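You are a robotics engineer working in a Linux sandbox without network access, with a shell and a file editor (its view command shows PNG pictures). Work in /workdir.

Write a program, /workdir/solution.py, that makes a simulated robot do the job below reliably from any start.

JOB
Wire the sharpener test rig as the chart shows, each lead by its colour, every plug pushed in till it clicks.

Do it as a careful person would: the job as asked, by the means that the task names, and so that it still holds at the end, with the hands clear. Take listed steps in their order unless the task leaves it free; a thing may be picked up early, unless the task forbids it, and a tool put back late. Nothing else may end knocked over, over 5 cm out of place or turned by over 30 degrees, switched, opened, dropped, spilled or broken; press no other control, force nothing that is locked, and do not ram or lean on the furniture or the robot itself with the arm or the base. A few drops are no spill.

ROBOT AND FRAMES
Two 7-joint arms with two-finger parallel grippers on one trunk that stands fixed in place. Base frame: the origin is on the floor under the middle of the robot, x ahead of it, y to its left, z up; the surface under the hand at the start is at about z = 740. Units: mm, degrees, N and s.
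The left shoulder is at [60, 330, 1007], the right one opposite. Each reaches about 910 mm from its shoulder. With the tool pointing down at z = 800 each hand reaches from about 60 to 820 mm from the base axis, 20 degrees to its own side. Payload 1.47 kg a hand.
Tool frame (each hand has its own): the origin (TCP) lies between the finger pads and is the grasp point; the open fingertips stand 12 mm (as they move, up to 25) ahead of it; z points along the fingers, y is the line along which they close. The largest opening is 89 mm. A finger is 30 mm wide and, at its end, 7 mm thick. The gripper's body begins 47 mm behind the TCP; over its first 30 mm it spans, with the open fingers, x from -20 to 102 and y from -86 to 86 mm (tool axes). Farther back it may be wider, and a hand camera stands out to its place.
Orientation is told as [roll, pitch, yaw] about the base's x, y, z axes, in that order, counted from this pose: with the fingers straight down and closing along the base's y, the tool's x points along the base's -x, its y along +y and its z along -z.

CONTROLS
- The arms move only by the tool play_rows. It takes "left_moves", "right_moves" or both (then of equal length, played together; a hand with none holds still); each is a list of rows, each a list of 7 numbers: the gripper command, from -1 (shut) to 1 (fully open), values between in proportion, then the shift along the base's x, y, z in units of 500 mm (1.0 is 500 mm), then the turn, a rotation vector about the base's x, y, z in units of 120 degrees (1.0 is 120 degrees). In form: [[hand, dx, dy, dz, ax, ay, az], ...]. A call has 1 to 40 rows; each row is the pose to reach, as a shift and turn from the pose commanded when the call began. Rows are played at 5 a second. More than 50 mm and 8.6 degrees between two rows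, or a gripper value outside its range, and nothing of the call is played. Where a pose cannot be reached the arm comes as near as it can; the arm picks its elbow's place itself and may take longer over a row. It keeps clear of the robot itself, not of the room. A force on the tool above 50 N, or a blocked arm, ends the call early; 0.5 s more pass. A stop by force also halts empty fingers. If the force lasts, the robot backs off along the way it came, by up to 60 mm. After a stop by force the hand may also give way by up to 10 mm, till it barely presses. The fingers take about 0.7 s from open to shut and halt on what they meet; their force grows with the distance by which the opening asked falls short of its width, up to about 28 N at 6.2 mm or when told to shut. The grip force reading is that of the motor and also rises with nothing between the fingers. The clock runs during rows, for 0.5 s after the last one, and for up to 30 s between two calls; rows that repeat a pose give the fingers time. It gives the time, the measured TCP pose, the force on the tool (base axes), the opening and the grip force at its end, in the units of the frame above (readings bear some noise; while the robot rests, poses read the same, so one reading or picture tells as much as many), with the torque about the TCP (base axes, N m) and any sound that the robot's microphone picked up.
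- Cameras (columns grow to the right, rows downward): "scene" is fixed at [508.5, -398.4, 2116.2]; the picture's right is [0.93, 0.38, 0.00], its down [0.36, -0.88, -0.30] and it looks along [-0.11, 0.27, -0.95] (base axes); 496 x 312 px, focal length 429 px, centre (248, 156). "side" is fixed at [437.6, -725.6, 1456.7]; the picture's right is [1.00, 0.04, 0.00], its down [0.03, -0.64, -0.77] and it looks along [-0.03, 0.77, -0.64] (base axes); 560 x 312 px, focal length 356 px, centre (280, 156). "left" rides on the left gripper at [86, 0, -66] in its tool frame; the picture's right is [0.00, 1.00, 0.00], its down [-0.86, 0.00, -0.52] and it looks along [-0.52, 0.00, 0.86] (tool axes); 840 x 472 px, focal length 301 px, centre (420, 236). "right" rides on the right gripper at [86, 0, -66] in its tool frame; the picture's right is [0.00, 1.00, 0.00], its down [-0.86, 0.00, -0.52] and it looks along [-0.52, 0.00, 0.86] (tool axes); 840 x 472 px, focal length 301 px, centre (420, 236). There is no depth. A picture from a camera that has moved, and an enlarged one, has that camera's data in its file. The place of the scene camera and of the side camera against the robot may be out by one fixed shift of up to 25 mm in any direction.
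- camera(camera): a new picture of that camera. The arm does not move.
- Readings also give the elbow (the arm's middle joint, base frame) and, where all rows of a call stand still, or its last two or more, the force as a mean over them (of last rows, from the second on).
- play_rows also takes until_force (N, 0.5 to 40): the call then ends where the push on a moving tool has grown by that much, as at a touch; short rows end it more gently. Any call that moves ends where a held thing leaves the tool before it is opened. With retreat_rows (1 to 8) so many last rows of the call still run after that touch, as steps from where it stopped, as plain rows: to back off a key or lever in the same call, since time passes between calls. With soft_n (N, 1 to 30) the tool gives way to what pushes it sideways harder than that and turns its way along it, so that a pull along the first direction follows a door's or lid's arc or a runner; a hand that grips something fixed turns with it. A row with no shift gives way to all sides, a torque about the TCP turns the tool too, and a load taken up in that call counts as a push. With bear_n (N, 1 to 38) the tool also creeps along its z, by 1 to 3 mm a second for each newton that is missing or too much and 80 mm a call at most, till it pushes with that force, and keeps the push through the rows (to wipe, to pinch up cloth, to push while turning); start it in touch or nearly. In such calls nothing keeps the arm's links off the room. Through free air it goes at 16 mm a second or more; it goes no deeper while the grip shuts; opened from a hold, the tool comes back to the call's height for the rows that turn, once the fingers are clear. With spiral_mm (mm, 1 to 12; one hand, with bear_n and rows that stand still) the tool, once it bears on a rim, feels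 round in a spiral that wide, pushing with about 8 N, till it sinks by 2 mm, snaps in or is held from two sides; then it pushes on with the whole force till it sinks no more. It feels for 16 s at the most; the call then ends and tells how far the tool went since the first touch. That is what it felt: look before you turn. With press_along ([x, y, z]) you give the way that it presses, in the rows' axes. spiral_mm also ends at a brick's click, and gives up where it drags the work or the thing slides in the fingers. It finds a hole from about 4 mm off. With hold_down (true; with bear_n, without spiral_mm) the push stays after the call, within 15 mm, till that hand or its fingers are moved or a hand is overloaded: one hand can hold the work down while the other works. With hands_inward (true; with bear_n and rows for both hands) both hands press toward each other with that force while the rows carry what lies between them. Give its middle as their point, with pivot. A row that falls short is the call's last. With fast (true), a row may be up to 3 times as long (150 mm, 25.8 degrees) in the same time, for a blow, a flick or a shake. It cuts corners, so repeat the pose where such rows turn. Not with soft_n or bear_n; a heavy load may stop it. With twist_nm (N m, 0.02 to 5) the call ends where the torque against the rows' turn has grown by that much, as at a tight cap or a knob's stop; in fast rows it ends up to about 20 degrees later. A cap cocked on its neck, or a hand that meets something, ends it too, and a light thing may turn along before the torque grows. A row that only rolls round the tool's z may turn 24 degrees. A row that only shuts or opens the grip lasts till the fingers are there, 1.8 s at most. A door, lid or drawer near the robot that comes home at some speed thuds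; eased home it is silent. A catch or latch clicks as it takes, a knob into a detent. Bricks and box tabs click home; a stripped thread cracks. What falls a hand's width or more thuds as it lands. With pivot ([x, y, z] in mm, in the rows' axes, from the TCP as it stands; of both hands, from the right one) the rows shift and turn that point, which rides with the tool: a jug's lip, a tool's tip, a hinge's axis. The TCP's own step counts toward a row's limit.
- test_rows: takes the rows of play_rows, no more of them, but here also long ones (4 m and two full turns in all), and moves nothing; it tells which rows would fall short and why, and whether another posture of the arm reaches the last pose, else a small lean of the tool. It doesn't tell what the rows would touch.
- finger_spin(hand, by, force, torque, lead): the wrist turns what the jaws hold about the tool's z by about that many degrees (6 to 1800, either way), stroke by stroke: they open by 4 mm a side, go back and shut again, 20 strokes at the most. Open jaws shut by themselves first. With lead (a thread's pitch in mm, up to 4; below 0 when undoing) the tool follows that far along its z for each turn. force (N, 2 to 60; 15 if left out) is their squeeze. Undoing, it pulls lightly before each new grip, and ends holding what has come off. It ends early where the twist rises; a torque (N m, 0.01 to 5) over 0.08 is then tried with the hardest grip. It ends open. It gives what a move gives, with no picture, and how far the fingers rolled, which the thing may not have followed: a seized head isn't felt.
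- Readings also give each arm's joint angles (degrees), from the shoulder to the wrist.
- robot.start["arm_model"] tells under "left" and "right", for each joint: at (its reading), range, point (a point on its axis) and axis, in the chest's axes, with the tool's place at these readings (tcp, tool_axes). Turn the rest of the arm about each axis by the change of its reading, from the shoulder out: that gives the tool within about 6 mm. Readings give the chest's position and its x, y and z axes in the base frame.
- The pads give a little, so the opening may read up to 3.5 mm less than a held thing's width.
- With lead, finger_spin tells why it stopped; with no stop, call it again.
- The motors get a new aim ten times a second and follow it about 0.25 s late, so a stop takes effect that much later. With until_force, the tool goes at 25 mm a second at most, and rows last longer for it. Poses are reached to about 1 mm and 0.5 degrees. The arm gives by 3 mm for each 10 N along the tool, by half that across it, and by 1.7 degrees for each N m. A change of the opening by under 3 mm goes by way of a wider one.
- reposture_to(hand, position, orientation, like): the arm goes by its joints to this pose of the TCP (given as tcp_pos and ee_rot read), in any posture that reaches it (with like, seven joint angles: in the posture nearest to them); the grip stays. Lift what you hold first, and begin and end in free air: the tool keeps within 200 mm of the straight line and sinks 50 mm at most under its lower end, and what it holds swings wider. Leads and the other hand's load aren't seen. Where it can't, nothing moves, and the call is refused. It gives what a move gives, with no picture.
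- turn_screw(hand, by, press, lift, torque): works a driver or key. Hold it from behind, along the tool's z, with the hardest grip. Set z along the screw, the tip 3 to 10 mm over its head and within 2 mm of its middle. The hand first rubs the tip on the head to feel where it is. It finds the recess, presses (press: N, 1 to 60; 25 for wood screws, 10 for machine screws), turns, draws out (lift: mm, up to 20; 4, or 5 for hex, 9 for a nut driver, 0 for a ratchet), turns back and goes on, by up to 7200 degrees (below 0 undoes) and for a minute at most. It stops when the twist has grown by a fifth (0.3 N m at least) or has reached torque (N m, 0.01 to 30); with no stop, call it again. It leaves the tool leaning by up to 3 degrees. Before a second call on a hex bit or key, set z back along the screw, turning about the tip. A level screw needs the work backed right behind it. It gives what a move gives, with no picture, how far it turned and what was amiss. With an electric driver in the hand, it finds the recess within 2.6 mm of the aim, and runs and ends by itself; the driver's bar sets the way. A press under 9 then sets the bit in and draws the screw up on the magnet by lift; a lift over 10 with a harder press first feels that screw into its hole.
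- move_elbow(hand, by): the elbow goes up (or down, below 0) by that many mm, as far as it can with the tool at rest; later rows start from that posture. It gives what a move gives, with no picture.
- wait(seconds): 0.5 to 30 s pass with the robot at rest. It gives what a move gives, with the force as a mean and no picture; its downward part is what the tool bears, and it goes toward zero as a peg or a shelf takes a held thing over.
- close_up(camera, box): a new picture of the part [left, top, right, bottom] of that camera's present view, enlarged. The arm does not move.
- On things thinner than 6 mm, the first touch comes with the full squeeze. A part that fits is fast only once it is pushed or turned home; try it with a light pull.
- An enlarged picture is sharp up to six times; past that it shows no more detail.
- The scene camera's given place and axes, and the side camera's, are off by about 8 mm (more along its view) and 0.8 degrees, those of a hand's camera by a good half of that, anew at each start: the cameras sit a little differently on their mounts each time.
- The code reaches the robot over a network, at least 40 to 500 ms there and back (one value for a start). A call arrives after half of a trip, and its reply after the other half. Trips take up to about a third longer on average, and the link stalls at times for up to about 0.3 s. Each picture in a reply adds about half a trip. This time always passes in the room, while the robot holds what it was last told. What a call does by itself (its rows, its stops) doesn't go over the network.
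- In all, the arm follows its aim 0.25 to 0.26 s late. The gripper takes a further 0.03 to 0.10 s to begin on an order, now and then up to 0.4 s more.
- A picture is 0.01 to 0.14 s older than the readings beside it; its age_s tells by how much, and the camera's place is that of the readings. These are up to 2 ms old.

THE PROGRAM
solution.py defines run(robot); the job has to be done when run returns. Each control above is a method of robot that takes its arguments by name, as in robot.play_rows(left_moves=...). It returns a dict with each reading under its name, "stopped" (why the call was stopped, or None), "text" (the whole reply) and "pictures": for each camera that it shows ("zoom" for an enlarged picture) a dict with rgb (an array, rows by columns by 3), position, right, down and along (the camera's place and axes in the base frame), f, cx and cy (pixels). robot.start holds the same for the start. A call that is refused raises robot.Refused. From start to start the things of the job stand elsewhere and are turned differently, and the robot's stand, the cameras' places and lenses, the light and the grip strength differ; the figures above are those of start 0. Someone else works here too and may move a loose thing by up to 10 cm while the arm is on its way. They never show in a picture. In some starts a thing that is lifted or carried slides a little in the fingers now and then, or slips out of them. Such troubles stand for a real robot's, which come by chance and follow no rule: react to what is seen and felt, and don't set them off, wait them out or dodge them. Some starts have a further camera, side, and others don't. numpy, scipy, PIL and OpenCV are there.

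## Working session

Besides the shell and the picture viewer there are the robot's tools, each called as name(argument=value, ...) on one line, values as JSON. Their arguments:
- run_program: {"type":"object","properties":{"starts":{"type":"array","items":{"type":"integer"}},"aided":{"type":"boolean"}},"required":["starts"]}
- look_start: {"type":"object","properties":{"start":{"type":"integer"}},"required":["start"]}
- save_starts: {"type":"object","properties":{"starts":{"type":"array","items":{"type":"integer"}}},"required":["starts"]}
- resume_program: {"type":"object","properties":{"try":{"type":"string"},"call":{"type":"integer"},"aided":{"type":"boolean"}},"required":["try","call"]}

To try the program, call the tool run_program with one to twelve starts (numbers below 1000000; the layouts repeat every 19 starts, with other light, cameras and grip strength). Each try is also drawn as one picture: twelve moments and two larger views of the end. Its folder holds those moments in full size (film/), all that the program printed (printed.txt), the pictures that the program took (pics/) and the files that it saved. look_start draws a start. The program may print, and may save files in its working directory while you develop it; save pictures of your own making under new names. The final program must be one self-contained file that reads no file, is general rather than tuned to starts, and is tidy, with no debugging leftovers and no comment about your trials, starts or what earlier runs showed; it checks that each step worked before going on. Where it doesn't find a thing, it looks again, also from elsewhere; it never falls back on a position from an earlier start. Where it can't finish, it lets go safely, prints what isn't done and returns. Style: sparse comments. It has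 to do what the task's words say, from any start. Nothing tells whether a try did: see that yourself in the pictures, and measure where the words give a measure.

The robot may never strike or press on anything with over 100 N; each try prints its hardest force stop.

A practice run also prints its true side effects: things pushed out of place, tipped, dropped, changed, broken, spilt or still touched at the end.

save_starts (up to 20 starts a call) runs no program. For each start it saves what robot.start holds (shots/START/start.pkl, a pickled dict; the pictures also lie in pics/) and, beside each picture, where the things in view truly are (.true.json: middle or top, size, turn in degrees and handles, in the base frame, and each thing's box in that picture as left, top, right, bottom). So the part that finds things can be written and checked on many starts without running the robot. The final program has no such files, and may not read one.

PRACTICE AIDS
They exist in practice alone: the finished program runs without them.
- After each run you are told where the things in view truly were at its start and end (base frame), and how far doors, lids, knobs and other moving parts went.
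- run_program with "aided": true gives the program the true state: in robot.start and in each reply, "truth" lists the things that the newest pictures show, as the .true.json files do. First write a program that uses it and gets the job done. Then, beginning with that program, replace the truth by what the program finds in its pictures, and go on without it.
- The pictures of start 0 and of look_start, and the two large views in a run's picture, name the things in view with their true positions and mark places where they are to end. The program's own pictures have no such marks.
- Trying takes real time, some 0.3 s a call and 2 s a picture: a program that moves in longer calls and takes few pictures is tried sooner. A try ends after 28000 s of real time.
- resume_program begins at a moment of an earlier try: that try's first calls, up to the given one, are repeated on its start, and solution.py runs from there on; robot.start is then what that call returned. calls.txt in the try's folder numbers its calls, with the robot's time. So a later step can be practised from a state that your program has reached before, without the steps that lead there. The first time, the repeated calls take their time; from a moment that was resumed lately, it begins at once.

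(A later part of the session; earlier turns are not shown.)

```bash
cd /workdir; cat src/c_job.py
```

```text
def body_grip(plug):
    """The grip for plugging in: the fingers end behind the plug's shoulder and lean the wrist off the panels."""
    return fingertips_at(plug.station(-4.5) - 2.4 * UP, TILT, plug.yaw)


def trail(behind):
    """How far a lead that is held so far behind its plug is drawn along the bench as it is laid down."""
    return min(0.9 * behind, 90)


def strikes(grip, plugs):
    """Whether the gripper would meet one of these raised plugs on its way down."""
    for plug in plugs:
        points = plug.station(np.arange(TAIL, SHOULDER + 1, 10.0))[:, None] - np.outer([-7, 0, 15, 30, 45], UP)
        x, y, z = ((points.reshape(-1, 3) - grip[:3]) @ tool_axes(*grip[3:])).T
        fingers = (abs(x) < 23) & (abs(y) < 26 + 0.4 * (FINGER_REACH - z))
        camera = (z < -44) & (x > 0) & (x < 112) & (abs(y) < 33)
        if (fingers | camera).any():
            return True
    return False


@dataclass
class Move:
    """A way to take a plug to its socket or, with an `end`, to lay it where it is easier to take.

    The lead is held so far `behind` the middle of the plug, and first drawn clear by the shift `escape`.
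    A move without an escape pushes home a plug that sticks in its socket.
    """
    cost: float
    socket: int
    plug: Plug
    grip: np.ndarray
    escape: np.ndarray = None
    end: np.ndarray = None
    behind: float = 0
    arm: Arm = None


class Job:
    def __init__(self, robot):
        self.robot = robot
        self.arms = [Arm(robot, 'left'), Arm(robot, 'right')]
        self.arm = self.arms[1]
        self.rig = self.chart = None
        self.views, self.in_socket, self.clicked, self.tried = [], {}, set(), []

    @property
    def home(self):
        return {socket for socket in self.clicked & self.in_socket.keys() if self.rig.out(self.in_socket[socket]) < 3.5}

    def sockets_of(self, colour):
        return [socket for socket in range(SOCKETS) if self.chart[socket] == colour]

    def seated(self, colour):
        return [plug for socket, plug in self.in_socket.items() if self.chart[socket] == colour]

    def run(self):
        self.survey()
        self.read_chart()
        for _ in range(40):
            moves = self.look_for_moves()
            if len(self.home) == SOCKETS:
                return
            move = next((move for move in moves if self.approach(move)), None)
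            if move is None:
                raise Trouble('no plug that is still loose can be seen and reached')
            if not self.perform(move) or move.end is not None:
                self.tried.append(move)
        raise Trouble('too many attempts failed')

    # Getting to know the rig

    def survey(self):
        for x, y, z, tilt in ((360, 200, 1020, 28), (420, 240, 1060, 24), (330, 170, 1090, 18)):
            waiting = self.arms
            for _ in range(2):
                waiting = [arm for arm in waiting if not arm.travel(np.array([x, -y * arm.side, z, tilt, 0.0]))]
            shots = [(arm.hand, arm.picture()) for arm in self.arms]
            sockets = find_sockets([View(picture) for _, picture in shots])
            if sockets is None:
                continue
            self.rig = Rig(sockets)
            for stand in ((110, 140, 20, 30), (130, 130, 36, 10), (120, 160, 24, -12), (140, 320, 32, 0)):
                self.face_rig(*stand)
                shots += [(arm.hand, arm.picture()) for arm in self.arms]
            _, mounts, _ = calibrate(shots, sockets, {arm.hand: arm.mount for arm in self.arms})
            sockets = find_sockets([View(picture, mounts[hand]) for hand, picture in shots[:2] + shots[-2:]])
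            if sockets is None:
                continue
            self.rig, mounts, sure = calibrate(shots, sockets, mounts)
            if sure:
                for arm, (_, picture) in zip(self.arms, shots):
                    view = View(picture, mounts[arm.hand])
                    view.balance(self.bench_points)
                    arm.mount, arm.white = mounts[arm.hand], view.white
                return
        raise Trouble('the sockets were not found')

    @property
    def bench_points(self):
        return self.rig.at(grid(np.arange(30, 290, 10), np.arange(-320, 400, 10), [0])[:, :, 0])

    def face_rig(self, gap, height, tilt, splay, aside=0):
        middle = np.clip(self.rig.origin[1] - 15, -35, 65) + aside - self.rig.origin[1]
        move_together(self.robot, {arm: np.r_[self.rig.at([gap, middle - 165 * arm.side, height]), tilt,
                                              self.rig.yaw - splay * arm.side] for arm in self.arms})

    def read_chart(self):
        for stand in ((140, 360, 30, 5, 50), (170, 380, 36, 5, -50), (120, 400, 20, 10, 0), None):
            for arm in self.arms:
                self.chart = read_chart(arm.close_up(self.rig.at([-270, 0, 130]), 200), self.rig)
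                if self.chart is not None:
                    return
            if stand is not None:
                self.face_rig(*stand)
        raise Trouble('the chart could not be read')

    # Looking

    def take_turn(self, arm):
        for other in self.arms:
            if other is not arm:
                other.park()
        self.arm = arm

    def look(self, arm, back):
        self.take_turn(arm)
        for y in sorted((30 * arm.side, -230 * arm.side), key=lambda y: abs(y - arm.position[1])):
            arm.travel(np.r_[self.rig.at([124 + back, y - self.rig.origin[1], 320]), -8, self.rig.yaw])
            self.views.append(arm.view(self.bench_points))
        for socket, colour in enumerate(self.chart):
            views = showing(self.views, self.rig.seated(socket))
            if views:
                self.in_socket[socket] = plug_in_socket(views, self.rig, colour, socket)
        self.in_socket = {socket: plug for socket, plug in self.in_socket.items() if plug is not None}

    def look_for_moves(self):
        """The moves that are open, best first; looks from more places while something is unclear."""
        self.views, moves = [], []
        order = sorted(self.arms, key=lambda arm: arm is not self.arm)
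        for count, (arm, back) in enumerate([(order[0], 0), (order[1], 0), (order[1], 80), (order[0], 80)], 1):
            self.look(arm, back)
            if len(self.home) == SOCKETS:
                if all(showing(self.views, plug) for plug in self.in_socket.values()):
                    break
            elif count > 1 or self.home == self.clicked:
                moves = sorted(self.moves(lay=count > 1), key=lambda move: move.cost)
                if moves and moves[0].cost < (500, 1500, 1500, np.inf)[count - 1]:
                    break
        self.clicked = self.home
        return moves

    # Choosing

    def clearance(self, pose):
        """The room between the gripper and the instruments."""
        gap, _, height = self.rig.local(pose[:3] + GRIPPER @ tool_axes(*pose[3:]).T).T
        return gap[height < BOX_HEIGHT + 10].min(initial=np.inf)

    def cramped(self, grip, seated):
        return self.clearance(grip) < 5 or strikes(grip, seated)

    def crowded(self, places, colours, plug=None):
        """Where leads of these colours lie at or hang over these places on the bench."""
        return occupied(self.views, self.rig, places, {name: 50 if self.seated(name) else 13 for name in colours}, plug)

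    def patch(self, point, yaw, along, across):
        axes = np.array([heading(yaw), heading(yaw + 90)])
        return np.r_[point[:2], self.rig.bench] + grid(along, across) @ axes

    def hindrances(self, grips, colour, plug):
        """What each grip costs for the cables under or, worse, between the fingers."""
        along, across = np.arange(-16, 17, 2), np.arange(-18, 19, 2)
        places = np.array([self.patch(fingertips(grip), grip[4], along, across) for grip in grips])
        taken = self.crowded(places, COLOURS.keys() - {colour}, plug)
        taken |= occupied(self.views, self.rig, places, {colour: 13}, plug) & (abs(across) > 11)
        costs = 2000 * taken.mean((1, 2)) + 900 * (taken[..., abs(across) < 11].sum((1, 2)) > 3)
        return np.where([self.cramped(grip, self.in_socket.values()) for grip in grips], np.inf, costs)

    def moves(self, lay):
        for socket in self.in_socket.keys() - self.home:
            plug = self.in_socket[socket]
            grip, out = shifted(body_grip(plug), -4 * UP), self.rig.out(plug)
            if out < SAGGING:
                yield from self.by_either_arm(Move(0, socket, plug, grip))
            yield from self.by_either_arm(Move(800 * (out < SAGGING), socket, plug, grip, (out - 45) * self.rig.inward))
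        loose = {colour: find_plugs(self.views, self.rig, colour, self.seated(colour))
                 for colour in COLOURS if len(self.seated(colour)) < 2}
        harm = {(a, b): sum(self.harm(a, loose[a], b, plug) for plug in loose[b]) for a, b in permutations(loose, 2)}
        orders = {order: sum(harm[pair] for pair in combinations(order, 2)) for order in permutations(loose)}
        for colour, plugs in loose.items():
            haste = min(cost for order, cost in orders.items() if order[0] == colour) - min(orders.values())
            if not self.seated(colour) and any(map(self.seated, loose)):
                haste += 1000
            yield from self.lead_moves(haste, colour, plugs, lay)

    def lead_moves(self, haste, colour, plugs, lay):
        empty = [socket for socket in self.sockets_of(colour) if socket not in self.in_socket]
        traces = [Trace(self.views, self.rig, colour, plug) for plug in plugs]
        burdens = [[self.burden(colour, trace, 0, plug.centre, self.rig.seated(socket).centre) for socket in empty]
                   for plug, trace in zip(plugs, traces)]
        for i, (plug, trace) in enumerate(zip(plugs, traces)):
            grip, escape, easiest = body_grip(plug), self.escape(colour, trace, 0, plug.centre, plug.yaw), np.inf
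            hindrance = self.hindrances([grip], colour, plug)[0]
            for j, socket in enumerate(empty if escape is not None else ()):
                extra = 0 if len(empty) == 1 else 500 if len(plugs) == 1 else (
                    150 + 300 * (i != j) + burdens[1 - i][1 - j] + self.upset(socket, empty[1 - j], plugs[1 - i], i != j))
                for move in self.by_either_arm(Move(hindrance + burdens[i][j], socket, plug, grip, escape)):
                    easiest = min(easiest, move.cost + 300 * (i != j and len(plugs) == 2))
                    yield replace(move, cost=move.cost + haste + extra)
            if lay:
                cost = 700 + haste / 2 + 4 * max(400 - easiest, 0)
                yield from self.laying_moves(cost, empty[min(i, len(empty) - 1)], plug, trace)

    def inside(self, colour, point):
        """How deep a point lies within the loop that the lead of this colour makes when it is wired."""
        left, right = self.rig.across[self.sockets_of(colour)]
        depth = np.sqrt(max(2 * (CABLE_LENGTH / np.pi) ** 2 - (left - right) ** 2 / 4, 400))
        angles = np.linspace(0, np.pi, 30)
        loop = np.column_stack([SHOULDER - TAIL + depth * np.sin(angles),
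                                (left + right + (left - right) * np.cos(angles)) / 2])
        return cv2.pointPolygonTest(np.float32([[0, left], *loop, [0, right]]), tuple(self.rig.local(point)[:2]), True)

    def zone(self, colour, point):
        """Whether a point lies left of a wired lead's loop (1), within it (0) or right of it (-1)."""
        aside = self.rig.local(point)[1] - self.rig.across[self.sockets_of(colour)].mean()
        return np.sign(aside) * (self.inside(colour, point) < -10)

    def burden(self, colour, trace, held, start, goal):
        """What it costs to carry a lead that runs under others beyond where it is held: they are dragged or hooked."""
        cost = 0
        for behind, _, other in trace.covers:
            if behind < held:
                continue
            nearness = np.clip((290 - behind + held) / 130, 0.1, 1)
            if len(self.seated(other)) < 2:
                cost += nearness * (300 + 4 * max((start - goal) @ self.rig.left, 0))
            elif self.zone(other, start) == self.zone(other, goal):
                cost += 400 * (behind - held < 55)
            elif not self.zone(other, start) or all(self.zone(other, end.centre) for end in self.seated(colour)):
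                cost += 1500 * nearness
        return cost

    def escape(self, colour, trace, held, hold, yaw):
        """The shift that draws a plug from under the leads that cross it ahead of the hold; None if there is none."""
        crossings = [point for behind, point, _ in trace.covers if behind < held]
        if not crossings:
            return 6 * UP - 4 * heading(yaw)
        away = np.degrees(np.arctan2(*(hold - crossings[-1])[1::-1]))
        for slope, swerve in product(np.radians((12, 40, 65)), (0, -35, 35)):
            goal = crossings[-1] + (held + 62) * (np.cos(slope) * heading(away + swerve) + np.sin(slope) * UP)
            gap, across, _ = self.rig.local(goal)
            if 60 < gap < 320 and across > self.rig.across[-1] - 30 and self.tether(colour, held, goal) < 0.9:
                return goal - hold
        return None

    def tether(self, colour, held, places):
        """How much of the cable between its plugged end and the hold is needed to reach these places."""
        spans = [np.linalg.norm(places - anchor.station(TAIL), axis=-1) for anchor in self.seated(colour)]
        return sum(spans) / (CABLE_LENGTH - TAIL - held)

    def harm(self, colour, ends, other, plug):
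        """What it costs a loose plug of another lead if the lead of this colour, with these ends, is wired first."""
        left, right = self.sockets_of(colour)
        inside = self.inside(colour, plug.centre)
        would_hook = inside > -20 and not any(left < socket < right for socket in self.sockets_of(other))
        swept = len(ends) == 2 and cv2.pointPolygonTest(cv2.convexHull(np.float32(
            [end.station(along)[:2] for end in ends for along in (0, -140)])), tuple(plug.centre[:2]), True) > -10
        return (200 * np.clip((45 - abs(inside)) / 25, 0, 1) + 500 * would_hook + 200 * swept
                + 500 * strikes(body_grip(plug), [self.rig.seated(left), self.rig.seated(right)]))

    def upset(self, socket, mate, partner, crossed):
        """What it costs to plug in here first: the lead's other plug is turned and dragged this way."""
        anchor = self.rig.seated(socket)
        span = np.linalg.norm(anchor.station(TAIL) - partner.station(TAIL))
        pull = (anchor.station(TAIL - 100) - partner.centre) * [1, 1, 0]
        yaw = self.rig.yaw - np.sign(pull @ self.rig.left) * min((span - 110) / 3, 80) if span > 160 else partner.yaw
        after = Plug(partner.centre + pull * max(span - 280, 0) / np.linalg.norm(pull), yaw)
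        grip = body_grip(after)
        strain = min(arm.strain([grip, carried(grip, after, self.rig.seated(mate))]) for arm in self.arms)
        apart = np.sign(mate - socket) * (self.rig.across[socket] - self.rig.local(partner.centre)[1])
        covered = 3 * max(80 - (abs(apart) if crossed else apart), 0)
        return min(strain + covered + 400 * self.cramped(grip, [anchor, *self.in_socket.values()]), 400)

    def last_pose(self, move, out=0):
        return carried(move.grip, move.plug, self.rig.seated(move.socket, out)) if move.end is None else move.end

    def by_either_arm(self, move):
        poses = [move.grip, move.grip if move.escape is None else shifted(move.grip, move.escape), self.last_pose(move)]
        cost = move.cost + 500 * sum(np.linalg.norm(move.grip[:3] - other.grip[:3]) < 16 for other in self.tried)
        for arm in self.arms:
            total = cost + arm.strain(poses) + 30 * (arm is not self.arm)
            if total < np.inf:
                yield replace(move, cost=total, arm=arm)

    def laying_moves(self, cost, socket, plug, trace):
        colour, room = self.chart[socket], self.room(socket, plug.centre)
        holds = [(-33, plug.station(33), plug.yaw), (0, plug.centre, plug.yaw)]
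        moves = []
        for behind, point, yaw in holds + [mark for mark in trace.marks if 30 < mark[0] < 210]:
            escape = self.escape(colour, trace, behind, point, yaw)
            if escape is None:
                continue
            spot, worse = self.best_spot(room, colour, behind)
            unwieldy = np.interp(behind, (-33, 0, 75, 205), (260, 0, 110, 560))
            extra = unwieldy + worse / 5 + self.burden(colour, trace, behind, point, spot)
            for skew, flip in product((0, -18, 18) if behind > 0 else (0,), (0, 180)):
                grip = fingertips_at(np.r_[point[:2], self.rig.bench + 1], 0, yaw + flip + skew)
                end = fingertips_at(spot + UP, 0, grip[4] + wrap(self.rig.yaw - yaw))
                if self.clearance(end) > 5:
                    moves.append(Move(cost + extra + 2 * abs(skew), socket, plug, grip, escape, end, behind))
        for move, hindrance in zip(moves, self.hindrances([move.grip for move in moves], colour, plug) if moves else ()):
            yield from self.by_either_arm(replace(move, cost=move.cost + hindrance))

    @cached_property
    def floor(self):
        """The bench in front of the instruments, as places 3 mm apart."""
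        across = np.arange(self.rig.across[-1] - 40, self.rig.across[0] + 150, 3)
        return self.rig.at(grid(np.arange(40, 310, 3), across, [0])[:, :, 0])

    def room(self, socket, start):
        """What it costs to lay a plug at each place: it should lie clear and near to its socket."""
        places = self.floor
        taken = self.crowded(places, COLOURS.keys() - {self.chart[socket]}).astype(np.float32)
        cost = 4000 * cv2.blur(taken, (17, 23)) + 1500 * cv2.blur(taken, (27, 37))
        cost += 0.5 * np.linalg.norm(places - self.rig.sockets[socket], axis=-1)
        cost += 0.2 * np.linalg.norm(places - start, axis=-1)
        for place in [start] + [move.plug.centre for move in self.tried if move.socket == socket]:
            cost += 5 * np.maximum(50 - np.linalg.norm(places - place, axis=-1), 0)
        gap, across, _ = np.moveaxis(self.rig.local(places), -1, 0)
        for anchor in self.seated(self.chart[socket]):
            cost += 5 * np.maximum(70 - abs(across - self.rig.local(anchor.centre)[1]), 0)
        return np.where((gap < 120) | (gap > 240) | (across < self.rig.across[-1]), np.inf, cost)

    def best_spot(self, room, colour, behind):
        """Where to put down a lead that is held so far behind its plug, and what the arms' and cable's reach add."""
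        spots = self.floor - trail(behind) * self.rig.inward
        cost = room + 12000 * np.maximum(self.tether(colour, behind, spots) - 0.75, 0)
        cost += 20 * np.maximum(self.rig.local(spots)[..., 0] - 300, 0)
        for arm in self.arms:
            cost += 20 * np.maximum(300 - np.linalg.norm(spots[..., :2] - arm.shoulder[:2], axis=-1), 0)
        return spots[np.unravel_index(cost.argmin(), cost.shape)], cost.min() - room.min()

    # Acting

    def route(self, start, end):
        """From one low pose to above another, over the other leads and clear of the instruments."""
        def high(pose, least):
            gap, across, height = self.rig.local(pose[:3])
            return np.r_[self.rig.at([max(gap, least), across, max(height, CARRY_HEIGHT)]), pose[3:]]

        poses = [start, high(start, 85), *between([high(start, 85), high(end, 95), high(end, 0)], 400, 32)]
        return [shifted(pose, min(self.clearance(pose) - 12, 0) * self.rig.inward) for pose in poses]

    def way(self, move):
        """The poses from the grip to just before the socket or just above the spot; a held cable trails its plug."""
        if move.escape is None:
            return []
        over = end = self.last_pose(move, 43)
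        if move.end is not None:
            over, end = shifted(end, trail(move.behind) * self.rig.inward), shifted(end, 15 * UP)
        return self.route(shifted(move.grip, move.escape), over) + [end]

    def approach(self, move):
        """Brings the hand high over the plug, in a posture from which the whole move can be played."""
        arm, last = move.arm, self.last_pose(move, -7)
        path = [shifted(move.grip, 80 * UP), move.grip, *self.way(move), last]
        self.take_turn(arm)
        return any(arm.reposture(arm.above(move.grip), like) and arm.reaches(path)
                   for like in arm.postures([move.grip, last]))

    def perform(self, move):
        arm = move.arm
        if not (self.aim(move) and self.take_hold(move)):
            worked = False
        elif move.escape is None:
            worked = self.push_home(arm, move.socket, self.last_pose(move))
        elif not self.carry(move):
            worked = False
        elif move.end is not None:
            arm.move([shifted(move.end, 1.5 * UP)], 25, until_force=4)
            worked = True
        else:
            seat = self.enter(arm, move.socket)
            worked = self.give_up(move) if seat is None else self.push_home(arm, move.socket, seat)
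        if not arm.let_go():
            raise Trouble('a cable has caught on the hand')
        return worked

    def aim(self, move):
        """Checks from close by that the lead still lies there, and corrects the grip."""
        arm, colour = move.arm, self.chart[move.socket]
        arm.opening = OPENING
        if not arm.move([shifted(move.grip, 80 * UP)]):
            return False
        view = arm.view(self.bench_points)
        if move.behind > 0:
            across = np.arange(-9, 9.1, 0.5)
            places = self.patch(fingertips(move.grip), move.grip[4], np.arange(-12, 13, 2), across) + 3 * UP
            profile = np.minimum(view.sample(view.tints[colour], places), 0.8).mean(0)
            if profile.sum() < 3:
                return False
            move.grip = shifted(move.grip, profile @ across / profile.sum() * heading(move.grip[4] + 90))
            return True
        score, plug = match_plug(view, view.layers[colour], move.plug, 8)
        if score > 0.7:
            plug = fit_plug([view], colour, plug, np.array([3, 3, 0.2, 5, 0.2]))[0]
            move.grip, move.plug = carried(move.grip, move.plug, plug), plug
        return score > 0.7

    def take_hold(self, move):
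        arm = move.arm
        lowest = (move.grip[:3] + GRIPPER @ tool_axes(*move.grip[3:]).T)[:, 2].min() - self.rig.bench
        if lowest < 2.5:
            move.grip = shifted(move.grip, (1 - lowest) * UP)
        if not arm.move([shifted(move.grip, 20 * UP)], 120):
            return False
        arm.move([move.grip], 20, until_force=5)
        if arm.position[2] > move.grip[2] + 4:
            return False
        arm.set_opening(0)
        return 12 < arm.width < 15.5 if move.behind == 0 else 0.8 < arm.width < 10

    def carry(self, move):
        """Follows the way; if a cable gets taut, it takes the lead back to where it lay."""
        arm, way = move.arm, self.way(move)
        if move.socket in self.in_socket:
            arm.shift(move.escape, 20, until_force=25)
        if arm.move(way, 130, until_force=TAUT):
            return True
        if arm.width > 0.5:
            arm.retrace([shifted(move.grip, 1.5 * UP), *way])
        return False

    def give_up(self, move):
        """Lays down on a clear spot what the hand still holds."""
        arm, here = move.arm, move.arm.pose
        if arm.width > 0.5:
            spot, _ = self.best_spot(self.room(move.socket, fingertips(here)), self.chart[move.socket], 0)
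            end = fingertips_at(spot + 6 * UP, TILT, here[4])
            arm.move([*self.route(here, end), shifted(end, 30 * UP)], 130, until_force=TAUT)
            arm.move([np.r_[arm.position[:2], end[2], arm.pose[3:]]], 25, until_force=4)
        return False

    def held_plug(self, arm, colour):
        """The plug as it sits in the fingers, or None."""
        _, _, _, tilt, yaw = arm.pose
        offset = arm.axes @ tool_axes(TILT, 0).T @ -body_grip(Plug(np.zeros(3), 0))[:3]
        usual = Plug(arm.position + offset, yaw, tilt - TILT)
        return plug_in_fingers(arm.close_up(usual.station(3), 140), colour, usual)

    def enter(self, arm, socket):
        """Feels the pin into the socket; gives the pose at which the plug will be home, or None."""
        inward = self.rig.inward
        for search in (False, True, True):
            plug = self.held_plug(arm, self.chart[socket])
            if plug is None:
                return None
            level = arm.pose[3] - plug.pitch
            tilt = np.clip(level, TILT - 1 + 2 * search, TILT + 10)
            tip = tool_axes(tilt, self.rig.yaw) @ arm.axes.T @ (plug.station(PIN_TIP) - arm.position)
            if abs(level - tilt) > 10 or tip @ inward < 48:
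                return None
            mouth = np.r_[self.rig.sockets[socket] - tip, tilt, self.rig.yaw]
            arm.move([shifted(mouth, -6 * inward), shifted(mouth, 12 * inward)], 12, until_force=6)
            if search and (arm.position - mouth[:3]) @ inward < 6:
                arm.play([[arm.grip, 0, 0, 0, 0, 0, 0]] * 5, bear_n=9, spiral_mm=6, press_along=inward.tolist())
            if arm.width < 12:
                return None
            if (arm.position - mouth[:3]) @ inward > 6:
                return shifted(mouth, (PIN_TIP - SHOULDER) * inward)
            arm.move([shifted(mouth, -13 * inward)], 40)
        return None

    def push_home(self, arm, socket, seat):
        """Pushes through the click to the stop, in steps that take the side load off the pin, which would jam it.

        A plug that looked home already and does not yield to twice the usual force has clicked before.
        """
        inward = self.rig.inward
        arm.clicked = False
        arm.shift(max((seat[:3] - arm.position) @ inward - 6, 0) * inward, 20, until_force=13)
        for _ in range(16):
            load = -arm.force @ inward
            if load > (15 if arm.clicked else 24) or arm.width < 12 or (arm.position - seat[:3]) @ inward > 4:
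                break
            arm.shift(2.5 * inward + 0.25 * (arm.force + load * inward), 15)
        arm.shift(-max(load, 0) / 2.5 * inward, 25)
        if arm.clicked or (load > 18 and socket in self.in_socket and self.rig.out(self.in_socket[socket]) < 2):
            self.clicked.add(socket)
            self.in_socket[socket] = self.rig.seated(socket)
        return socket in self.clicked


def run(robot):
    job = Job(robot)
    try:
        job.run()
    except (Trouble, robot.Refused) as trouble:
        missing = ', '.join(str(socket + 1) for socket in range(SOCKETS) if socket not in job.home)
        print(f'Not done: {trouble}. Sockets without a plug clicked home, counted from the left: {missing}')
    for arm in job.arms:
        arm.let_go()
```

```bash
cd /workdir; cat src/b_motion.py; cat devrec.py; cat show.py
```

```text
def tool_axes(tilt, yaw):
    return turn([0, 0, yaw]) @ turn([0, -tilt, 0]) @ np.diag([-1.0, 1.0, -1.0])


def fingertips_at(point, tilt, yaw):
    return np.r_[point - FINGER_REACH * tool_axes(tilt, yaw)[:, 2], tilt, yaw]


def fingertips(pose):
    return pose[:3] + FINGER_REACH * tool_axes(*pose[3:])[:, 2]


def shifted(pose, vector):
    return pose + np.r_[vector, 0, 0]


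def carried(pose, plug, goal):
    """Where a hand at this pose ends if it takes the plug to the goal."""
    angle = wrap(goal.yaw - plug.yaw)
    return np.r_[goal.centre + turn([0, 0, angle]) @ (pose[:3] - plug.centre), pose[3], pose[4] + angle]


def between(poses, step, swing):
    """The poses along a chain of straight moves, at most `step` mm and `swing` degrees apart."""
    chain = []
    for a, b in zip(poses, poses[1:]):
        count = int(np.ceil(max(np.linalg.norm(b[:3] - a[:3]) / step, np.linalg.norm(b[3:] - a[3:]) / swing, 1)))
        chain += [a + (b - a) * (k + 1) / count for k in range(count)]
    return chain


class Arm:
    def __init__(self, robot, hand):
        self.robot, self.hand = robot, hand
        self.side = 1 if hand == 'right' else -1
        self.shoulder = np.array(robot.start['arm_model'][hand]['point'][0]) + robot.start['chest position']
        self.mount, self.white, self.opening = np.zeros(6), None, 89
        self.parked = self.clicked = False
        self.note(robot.start)

    def note(self, reply):
        """Takes in a call's readings; False if the call was stopped or fell short."""
        self.position = np.array(reply[f'{self.hand}_tcp_pos'], float)
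        rotation = Rotation.from_euler('xyz', reply[f'{self.hand}_ee_rot'], degrees=True).as_matrix()
        self.axes = rotation @ tool_axes(0, 0)
        self.width = reply[f'{self.hand}_grip_width']
        self.force = np.array(reply[f'{self.hand}_wrist_force'], float)
        self.clicked |= 'snap' in str(reply.get('heard'))
        self.stopped = bool(reply.get('stopped'))
        return not self.stopped and not any('out of reach' in key for key in reply)

    @property
    def pose(self):
        back = self.axes[:, 0]
        return np.r_[self.position, np.degrees([np.arcsin(-back[2]), np.arctan2(-back[1], -back[0])])]

    @property
    def grip(self):
        return 2 * self.opening / 89 - 1

    def stretch(self, pose):
        return np.linalg.norm(pose[:2] - self.shoulder[:2])

    def bearing(self, pose):
        return self.side * np.degrees(np.arctan2(*(pose[1::-1] - self.shoulder[1::-1])))

    def winding(self, poses):
        """How far the tool is turned outward from the arm's line at each pose; the wrist ends near 0 and 360."""
        angles = np.array([self.bearing(pose) - self.side * pose[4] for pose in poses])
        return angles - 360 * ((angles[0] + 40) // 360)

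    def strain(self, poses):
        """How awkward the poses are for this arm; infinite if they are beyond it."""
        stretch, winding = np.array([self.stretch(pose) for pose in poses]), self.winding(poses)
        if stretch.min() < 250 or stretch.max() > 770 or winding.min() < -28 or winding.max() > 315:
            return np.inf
        return max(stretch.max() - 620, 0) + max(340 - stretch.min(), 0) + 3 * max(20 - winding.min(), 0)

    def postures(self, poses):
        """Joint angles with the elbow up and swung out, the likelier first; swung out, the wrist winds further."""
        bearing, winding = self.bearing(poses[0]), self.winding(poses)
        up = [bearing, 10, 0, 120, 0, 60, max(winding[0] - 180, -170)]
        out = [bearing + 90, -45, -75, 120, -45, 85, winding[0] - 140]
        return [out, up] if winding.min() < 22 else [up, out]

    def above(self, pose):
        """A pose at travelling height over this one, drawn in to an easy reach."""
        place = self.shoulder[:2] + (pose[:2] - self.shoulder[:2]) * min(1, 650 / self.stretch(pose))
        return np.r_[place, max(pose[2], TRAVEL_Z), pose[3:]]

    def unwound(self, poses):
        """The poses from the present one on, the first reached by the shorter turn."""
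        here = self.pose
        wound = 360 * round((poses[0][4] - here[4]) / 360)
        return [here] + [np.array(pose, float) - [0, 0, 0, 0, wound] for pose in poses]

    def rows(self, chain):
        rows, last = [], np.zeros(3)
        for pose in chain:
            twist = Rotation.from_matrix(tool_axes(*pose[3:]) @ self.axes.T).as_rotvec(degrees=True)
            if np.linalg.norm(twist - last) > 180:
                twist *= 1 - 360 / np.linalg.norm(twist)
            last = twist
            rows.append([self.grip, *((pose[:3] - self.position) / 500).tolist(), *(twist / 120).tolist()])
        return rows

    def play(self, rows, **options):
        return self.note(self.robot.play_rows(**{f'{self.hand}_moves': rows}, **options))

    def reaches(self, poses):
        reply = self.robot.test_rows(**{f'{self.hand}_moves': self.rows(between(self.unwound(poses), 250, 40))})
        return not any('fall short' in key for key in reply)

    def move(self, poses, speed=220, **options):
        """Goes through the poses in straight lines; False if it was stopped or fell short."""
        chain = between(self.unwound(poses), speed / 5, 8)
        return all(self.play(self.rows(chain[i:i + 40]), **options) for i in range(0, len(chain), 40))

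    def shift(self, vector, speed, **options):
        """Shifts the commanded pose, so that a load on the tool is kept."""
        count = int(np.clip(np.ceil(np.linalg.norm(vector) * 5 / speed), 1, 40))
        return self.play([[self.grip, *(vector * (k + 1) / count / 500).tolist(), 0, 0, 0] for k in range(count)],
                         **options)

    def set_opening(self, opening):
        self.opening = opening
        self.play([[self.grip, 0, 0, 0, 0, 0, 0]])

    def reposture(self, pose, like):
        self.parked = False
        try:
            return self.note(self.robot.reposture_to(
                hand=self.hand, position=pose[:3].tolist(), like=[float(angle) for angle in like],
                orientation=[0.0, float(-pose[3]), float(wrap(pose[4]))]))
        except self.robot.Refused:
            return False

    def retrace(self, poses):
        """Goes back to the first of these poses from wherever on the way the hand has stopped."""
        chain, here = between(poses, 20, 8), self.pose
        at = np.argmin([np.linalg.norm(pose[:3] - here[:3]) + abs(wrap(pose[4] - here[4])) for pose in chain])
        self.move(chain[max(at - 1, 0)::-1], until_force=TAUT)

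    def rise(self):
        """Leaves the bench; a cable that catches on the hand is given slack and slipped off. False if it stays."""
        low = self.position[2]
        for tilt in (0, 30, -10, 30, 0):
            if self.position[2] > TRAVEL_Z - 20:
                return True
            self.move([shifted(self.pose, 50 * UP + 8 * self.axes[:, 0]), self.above(self.pose)], until_force=5)
            if not self.stopped:
                return True
            pull = self.force * [1, 1, 0] / max(np.linalg.norm(self.force[:2]), 1)
            slack = shifted(self.pose, 25 * pull + (low - self.position[2]) / 2 * UP)
            self.move([slack, np.r_[slack[:3], tilt, slack[4]]], until_force=5)
        return False

    def let_go(self):
        if self.opening == 0:
            self.set_opening(OPENING)
        return self.rise()

    def travel(self, pose):
        return self.rise() and any(self.reposture(pose, like) for like in self.postures([pose]))

    def park(self):
        self.parked = self.parked or self.travel(np.array([300, -560 * self.side, 1120, 0, -90.0 * self.side]))

    def settle(self):
        self.note(self.robot.wait(seconds=0.6))

    def picture(self):
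        self.settle()
        return self.robot.camera(camera=self.hand)['pictures'][self.hand]

    def view(self, bench_points):
        view = View(self.picture(), self.mount, self.white)
        view.balance(bench_points)
        self.white = view.white
        return view

    def close_up(self, point, size):
        """An enlarged view, `size` pixels high, round a point."""
        self.settle()
        lens = self.robot.start['pictures'][self.hand]
        local = (self.axes.T @ (point - self.position) - CAMERA_PLACE) @ CAMERA_AXES - self.mount[:3]
        height, width = lens['rgb'].shape[:2]
        half = np.array([size * width / height, size]) / 2
        middle = np.clip(lens['f'] * local[:2] / local[2] + [lens['cx'], lens['cy']], half, [width, height] - half)
        reply = self.robot.close_up(camera=self.hand, box=[int(edge) for edge in (*(middle - half), *(middle + half))])
        return View(reply['pictures']['zoom'], self.mount, self.white, enlarged=True)


def move_together(robot, goals):
    """Moves both arms at once, each in a straight line to its pose."""
    ends = {arm: arm.unwound([pose]) for arm, pose in goals.items()}
    count = max(len(between(pair, 44, 8)) for pair in ends.values())
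    reply = robot.play_rows(**{f'{arm.hand}_moves': arm.rows([a + (b - a) * (k + 1) / count for k in range(count)])
                               for arm, (a, b) in ends.items()})
    for arm in goals:
        arm.note(reply)


import pickle as _pickle, time as _time, traceback as _tb, builtins as _bi
np.set_printoptions(precision=1, suppress=True, linewidth=200)
_run = run
_NOW = [0.0, 0]
_OUT = []
_STAT = Counter()
def print(*a):
    line = ' '.join(map(str, a)); _OUT.append(line)
    if line.startswith(('Not done', 'Traceback', 'real')): _bi.print(line)
def _fmt(x):
    if isinstance(x, Move): return f'Move({x.cost:.0f} {x.arm.hand} s{x.socket} {_fmt(x.plug)} ' + ('REPUSH ' if x.escape is None else '' if x.end is None else f'LAY b{x.behind} grip {x.grip} end {x.end}') + (f' ESC{x.escape}' if x.escape is not None and np.linalg.norm(x.escape) > 9 else '') + ')'
    if isinstance(x, Plug): return f'<{x.centre} y{x.yaw:.0f} p{x.pitch:.1f}>'
    if isinstance(x, Arm): return x.hand
    if isinstance(x, (list, tuple)): return '[' + ', '.join(map(_fmt, x)) + ']'
    if isinstance(x, (View, Rig)): return '.'
    if isinstance(x, float): return f'{x:.2f}'
    return str(x)
def _trace(name):
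    f = getattr(Job, name)
    def g(self, *a, **k):
        r = f(self, *a, **k)
        arm = self.arm
        if name == 'look_for_moves':
            print(f'--- {_NOW[0]:.0f}s #{_NOW[1]} home {sorted(self.home)} out', {s: round(float(self.rig.local(p.centre)[0] - 15), 1) for s, p in sorted(self.in_socket.items())}, len(self.views), 'views')
            for m in r[:4]: print('      ', _fmt(m))
        else:
            if name == 'survey':
                print(self.rig.sockets.T, [a.mount for a in self.arms])
                _pickle.dump((self.rig.sockets, {a.hand: a.mount for a in self.arms}), open('cal.pkl', 'wb'))
            elif name != 'read_chart' and (r is False or r is None or r is np.False_): _STAT[name + '!'] += 1
            elif name in ('approach', 'shove'): _STAT[name] += 1
            print(f'{_NOW[0]:.0f}s #{_NOW[1]} {name}', _fmt(a) if name in ('approach',) else '', '->', _fmt(r), '| at', arm.pose, 'w', arm.width, 'F', arm.force)
        return r
    setattr(Job, name, g)
for _n in ('survey', 'read_chart', 'look_for_moves', 'approach', 'aim', 'take_hold', 'carry', 'held_plug', 'enter', 'push_home', 'give_up'): _trace(_n)
_find = find_plugs
def find_plugs(views, rig, colour, seated):
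    r = _find(views, rig, colour, seated); print('     found', colour, _fmt(r), [round(float(likeness(views, colour, p)), 2) for p in r], [[(b, o[0]) for b, _, o in Trace(views, rig, colour, p).covers] for p in r]); return r
class _Rec:
    def __init__(s, robot):
        s._r = robot; s.start = robot.start; s.Refused = robot.Refused; s.log = []; s.t0 = _time.time()
    def __getattr__(s, name):
        def call(**kw):
            _NOW[1] += 1
            try:
                r = getattr(s._r, name)(**kw)
            except s.Refused as e:
                s.log.append((name, kw, ('refused', str(e)), _time.time() - s.t0)); print('REFUSED', name, kw if name != 'play_rows' else '', str(e)[:200]); raise
            s.log.append((name, kw, r, _time.time() - s.t0))
            _NOW[0] = r.get('time_s', _NOW[0])
            odd = {k: str(v)[:110] for k, v in r.items() if v and (k in ('stopped', 'heard') or 'short' in k or 'reach' in k)}
            if odd: print(f'        #{_NOW[1]}', name, odd)
            if r.get('heard'): _STAT[str(r['heard'])] += 1
            return r
        return call
def run(robot):
    rec = _Rec(robot)
    try:
        _run(rec)
    except Exception:
        print(_tb.format_exc())
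    finally:
        print('real', round(_time.time() - rec.t0), 'robot', round(_NOW[0]), dict(_STAT))
        open('trace.txt', 'w').write('\n'.join(_OUT) + '\n')
        _pickle.dump((robot.start, rec.log), open('log.pkl', 'wb'))
import pickle, sys, numpy as np
start, log = pickle.load(open(sys.argv[1]+'/log.pkl','rb'))
a,b=int(sys.argv[2]),int(sys.argv[3]); hand=sys.argv[4]
for i,(n,kw,r,t) in enumerate(log,1):
    if a<=i<=b:
        if isinstance(r,tuple): print(i,n,r); continue
        k={k:(np.round(np.array(v[-1])*[1,500,500,500,120,120,120],1).tolist(),len(v)) if 'moves' in k else v for k,v in kw.items()}
        print(i,n,k if n!='reposture_to' else '', '|',r.get('time_s'),r.get(hand+'_tcp_pos'),r.get(hand+'_ee_rot'),'F',r.get(hand+'_wrist_force'),'M',r.get(hand+'_moment'),'w',r.get(hand+'_grip_width'),(r.get('stopped') or '')[:20],r.get('heard',''))
```

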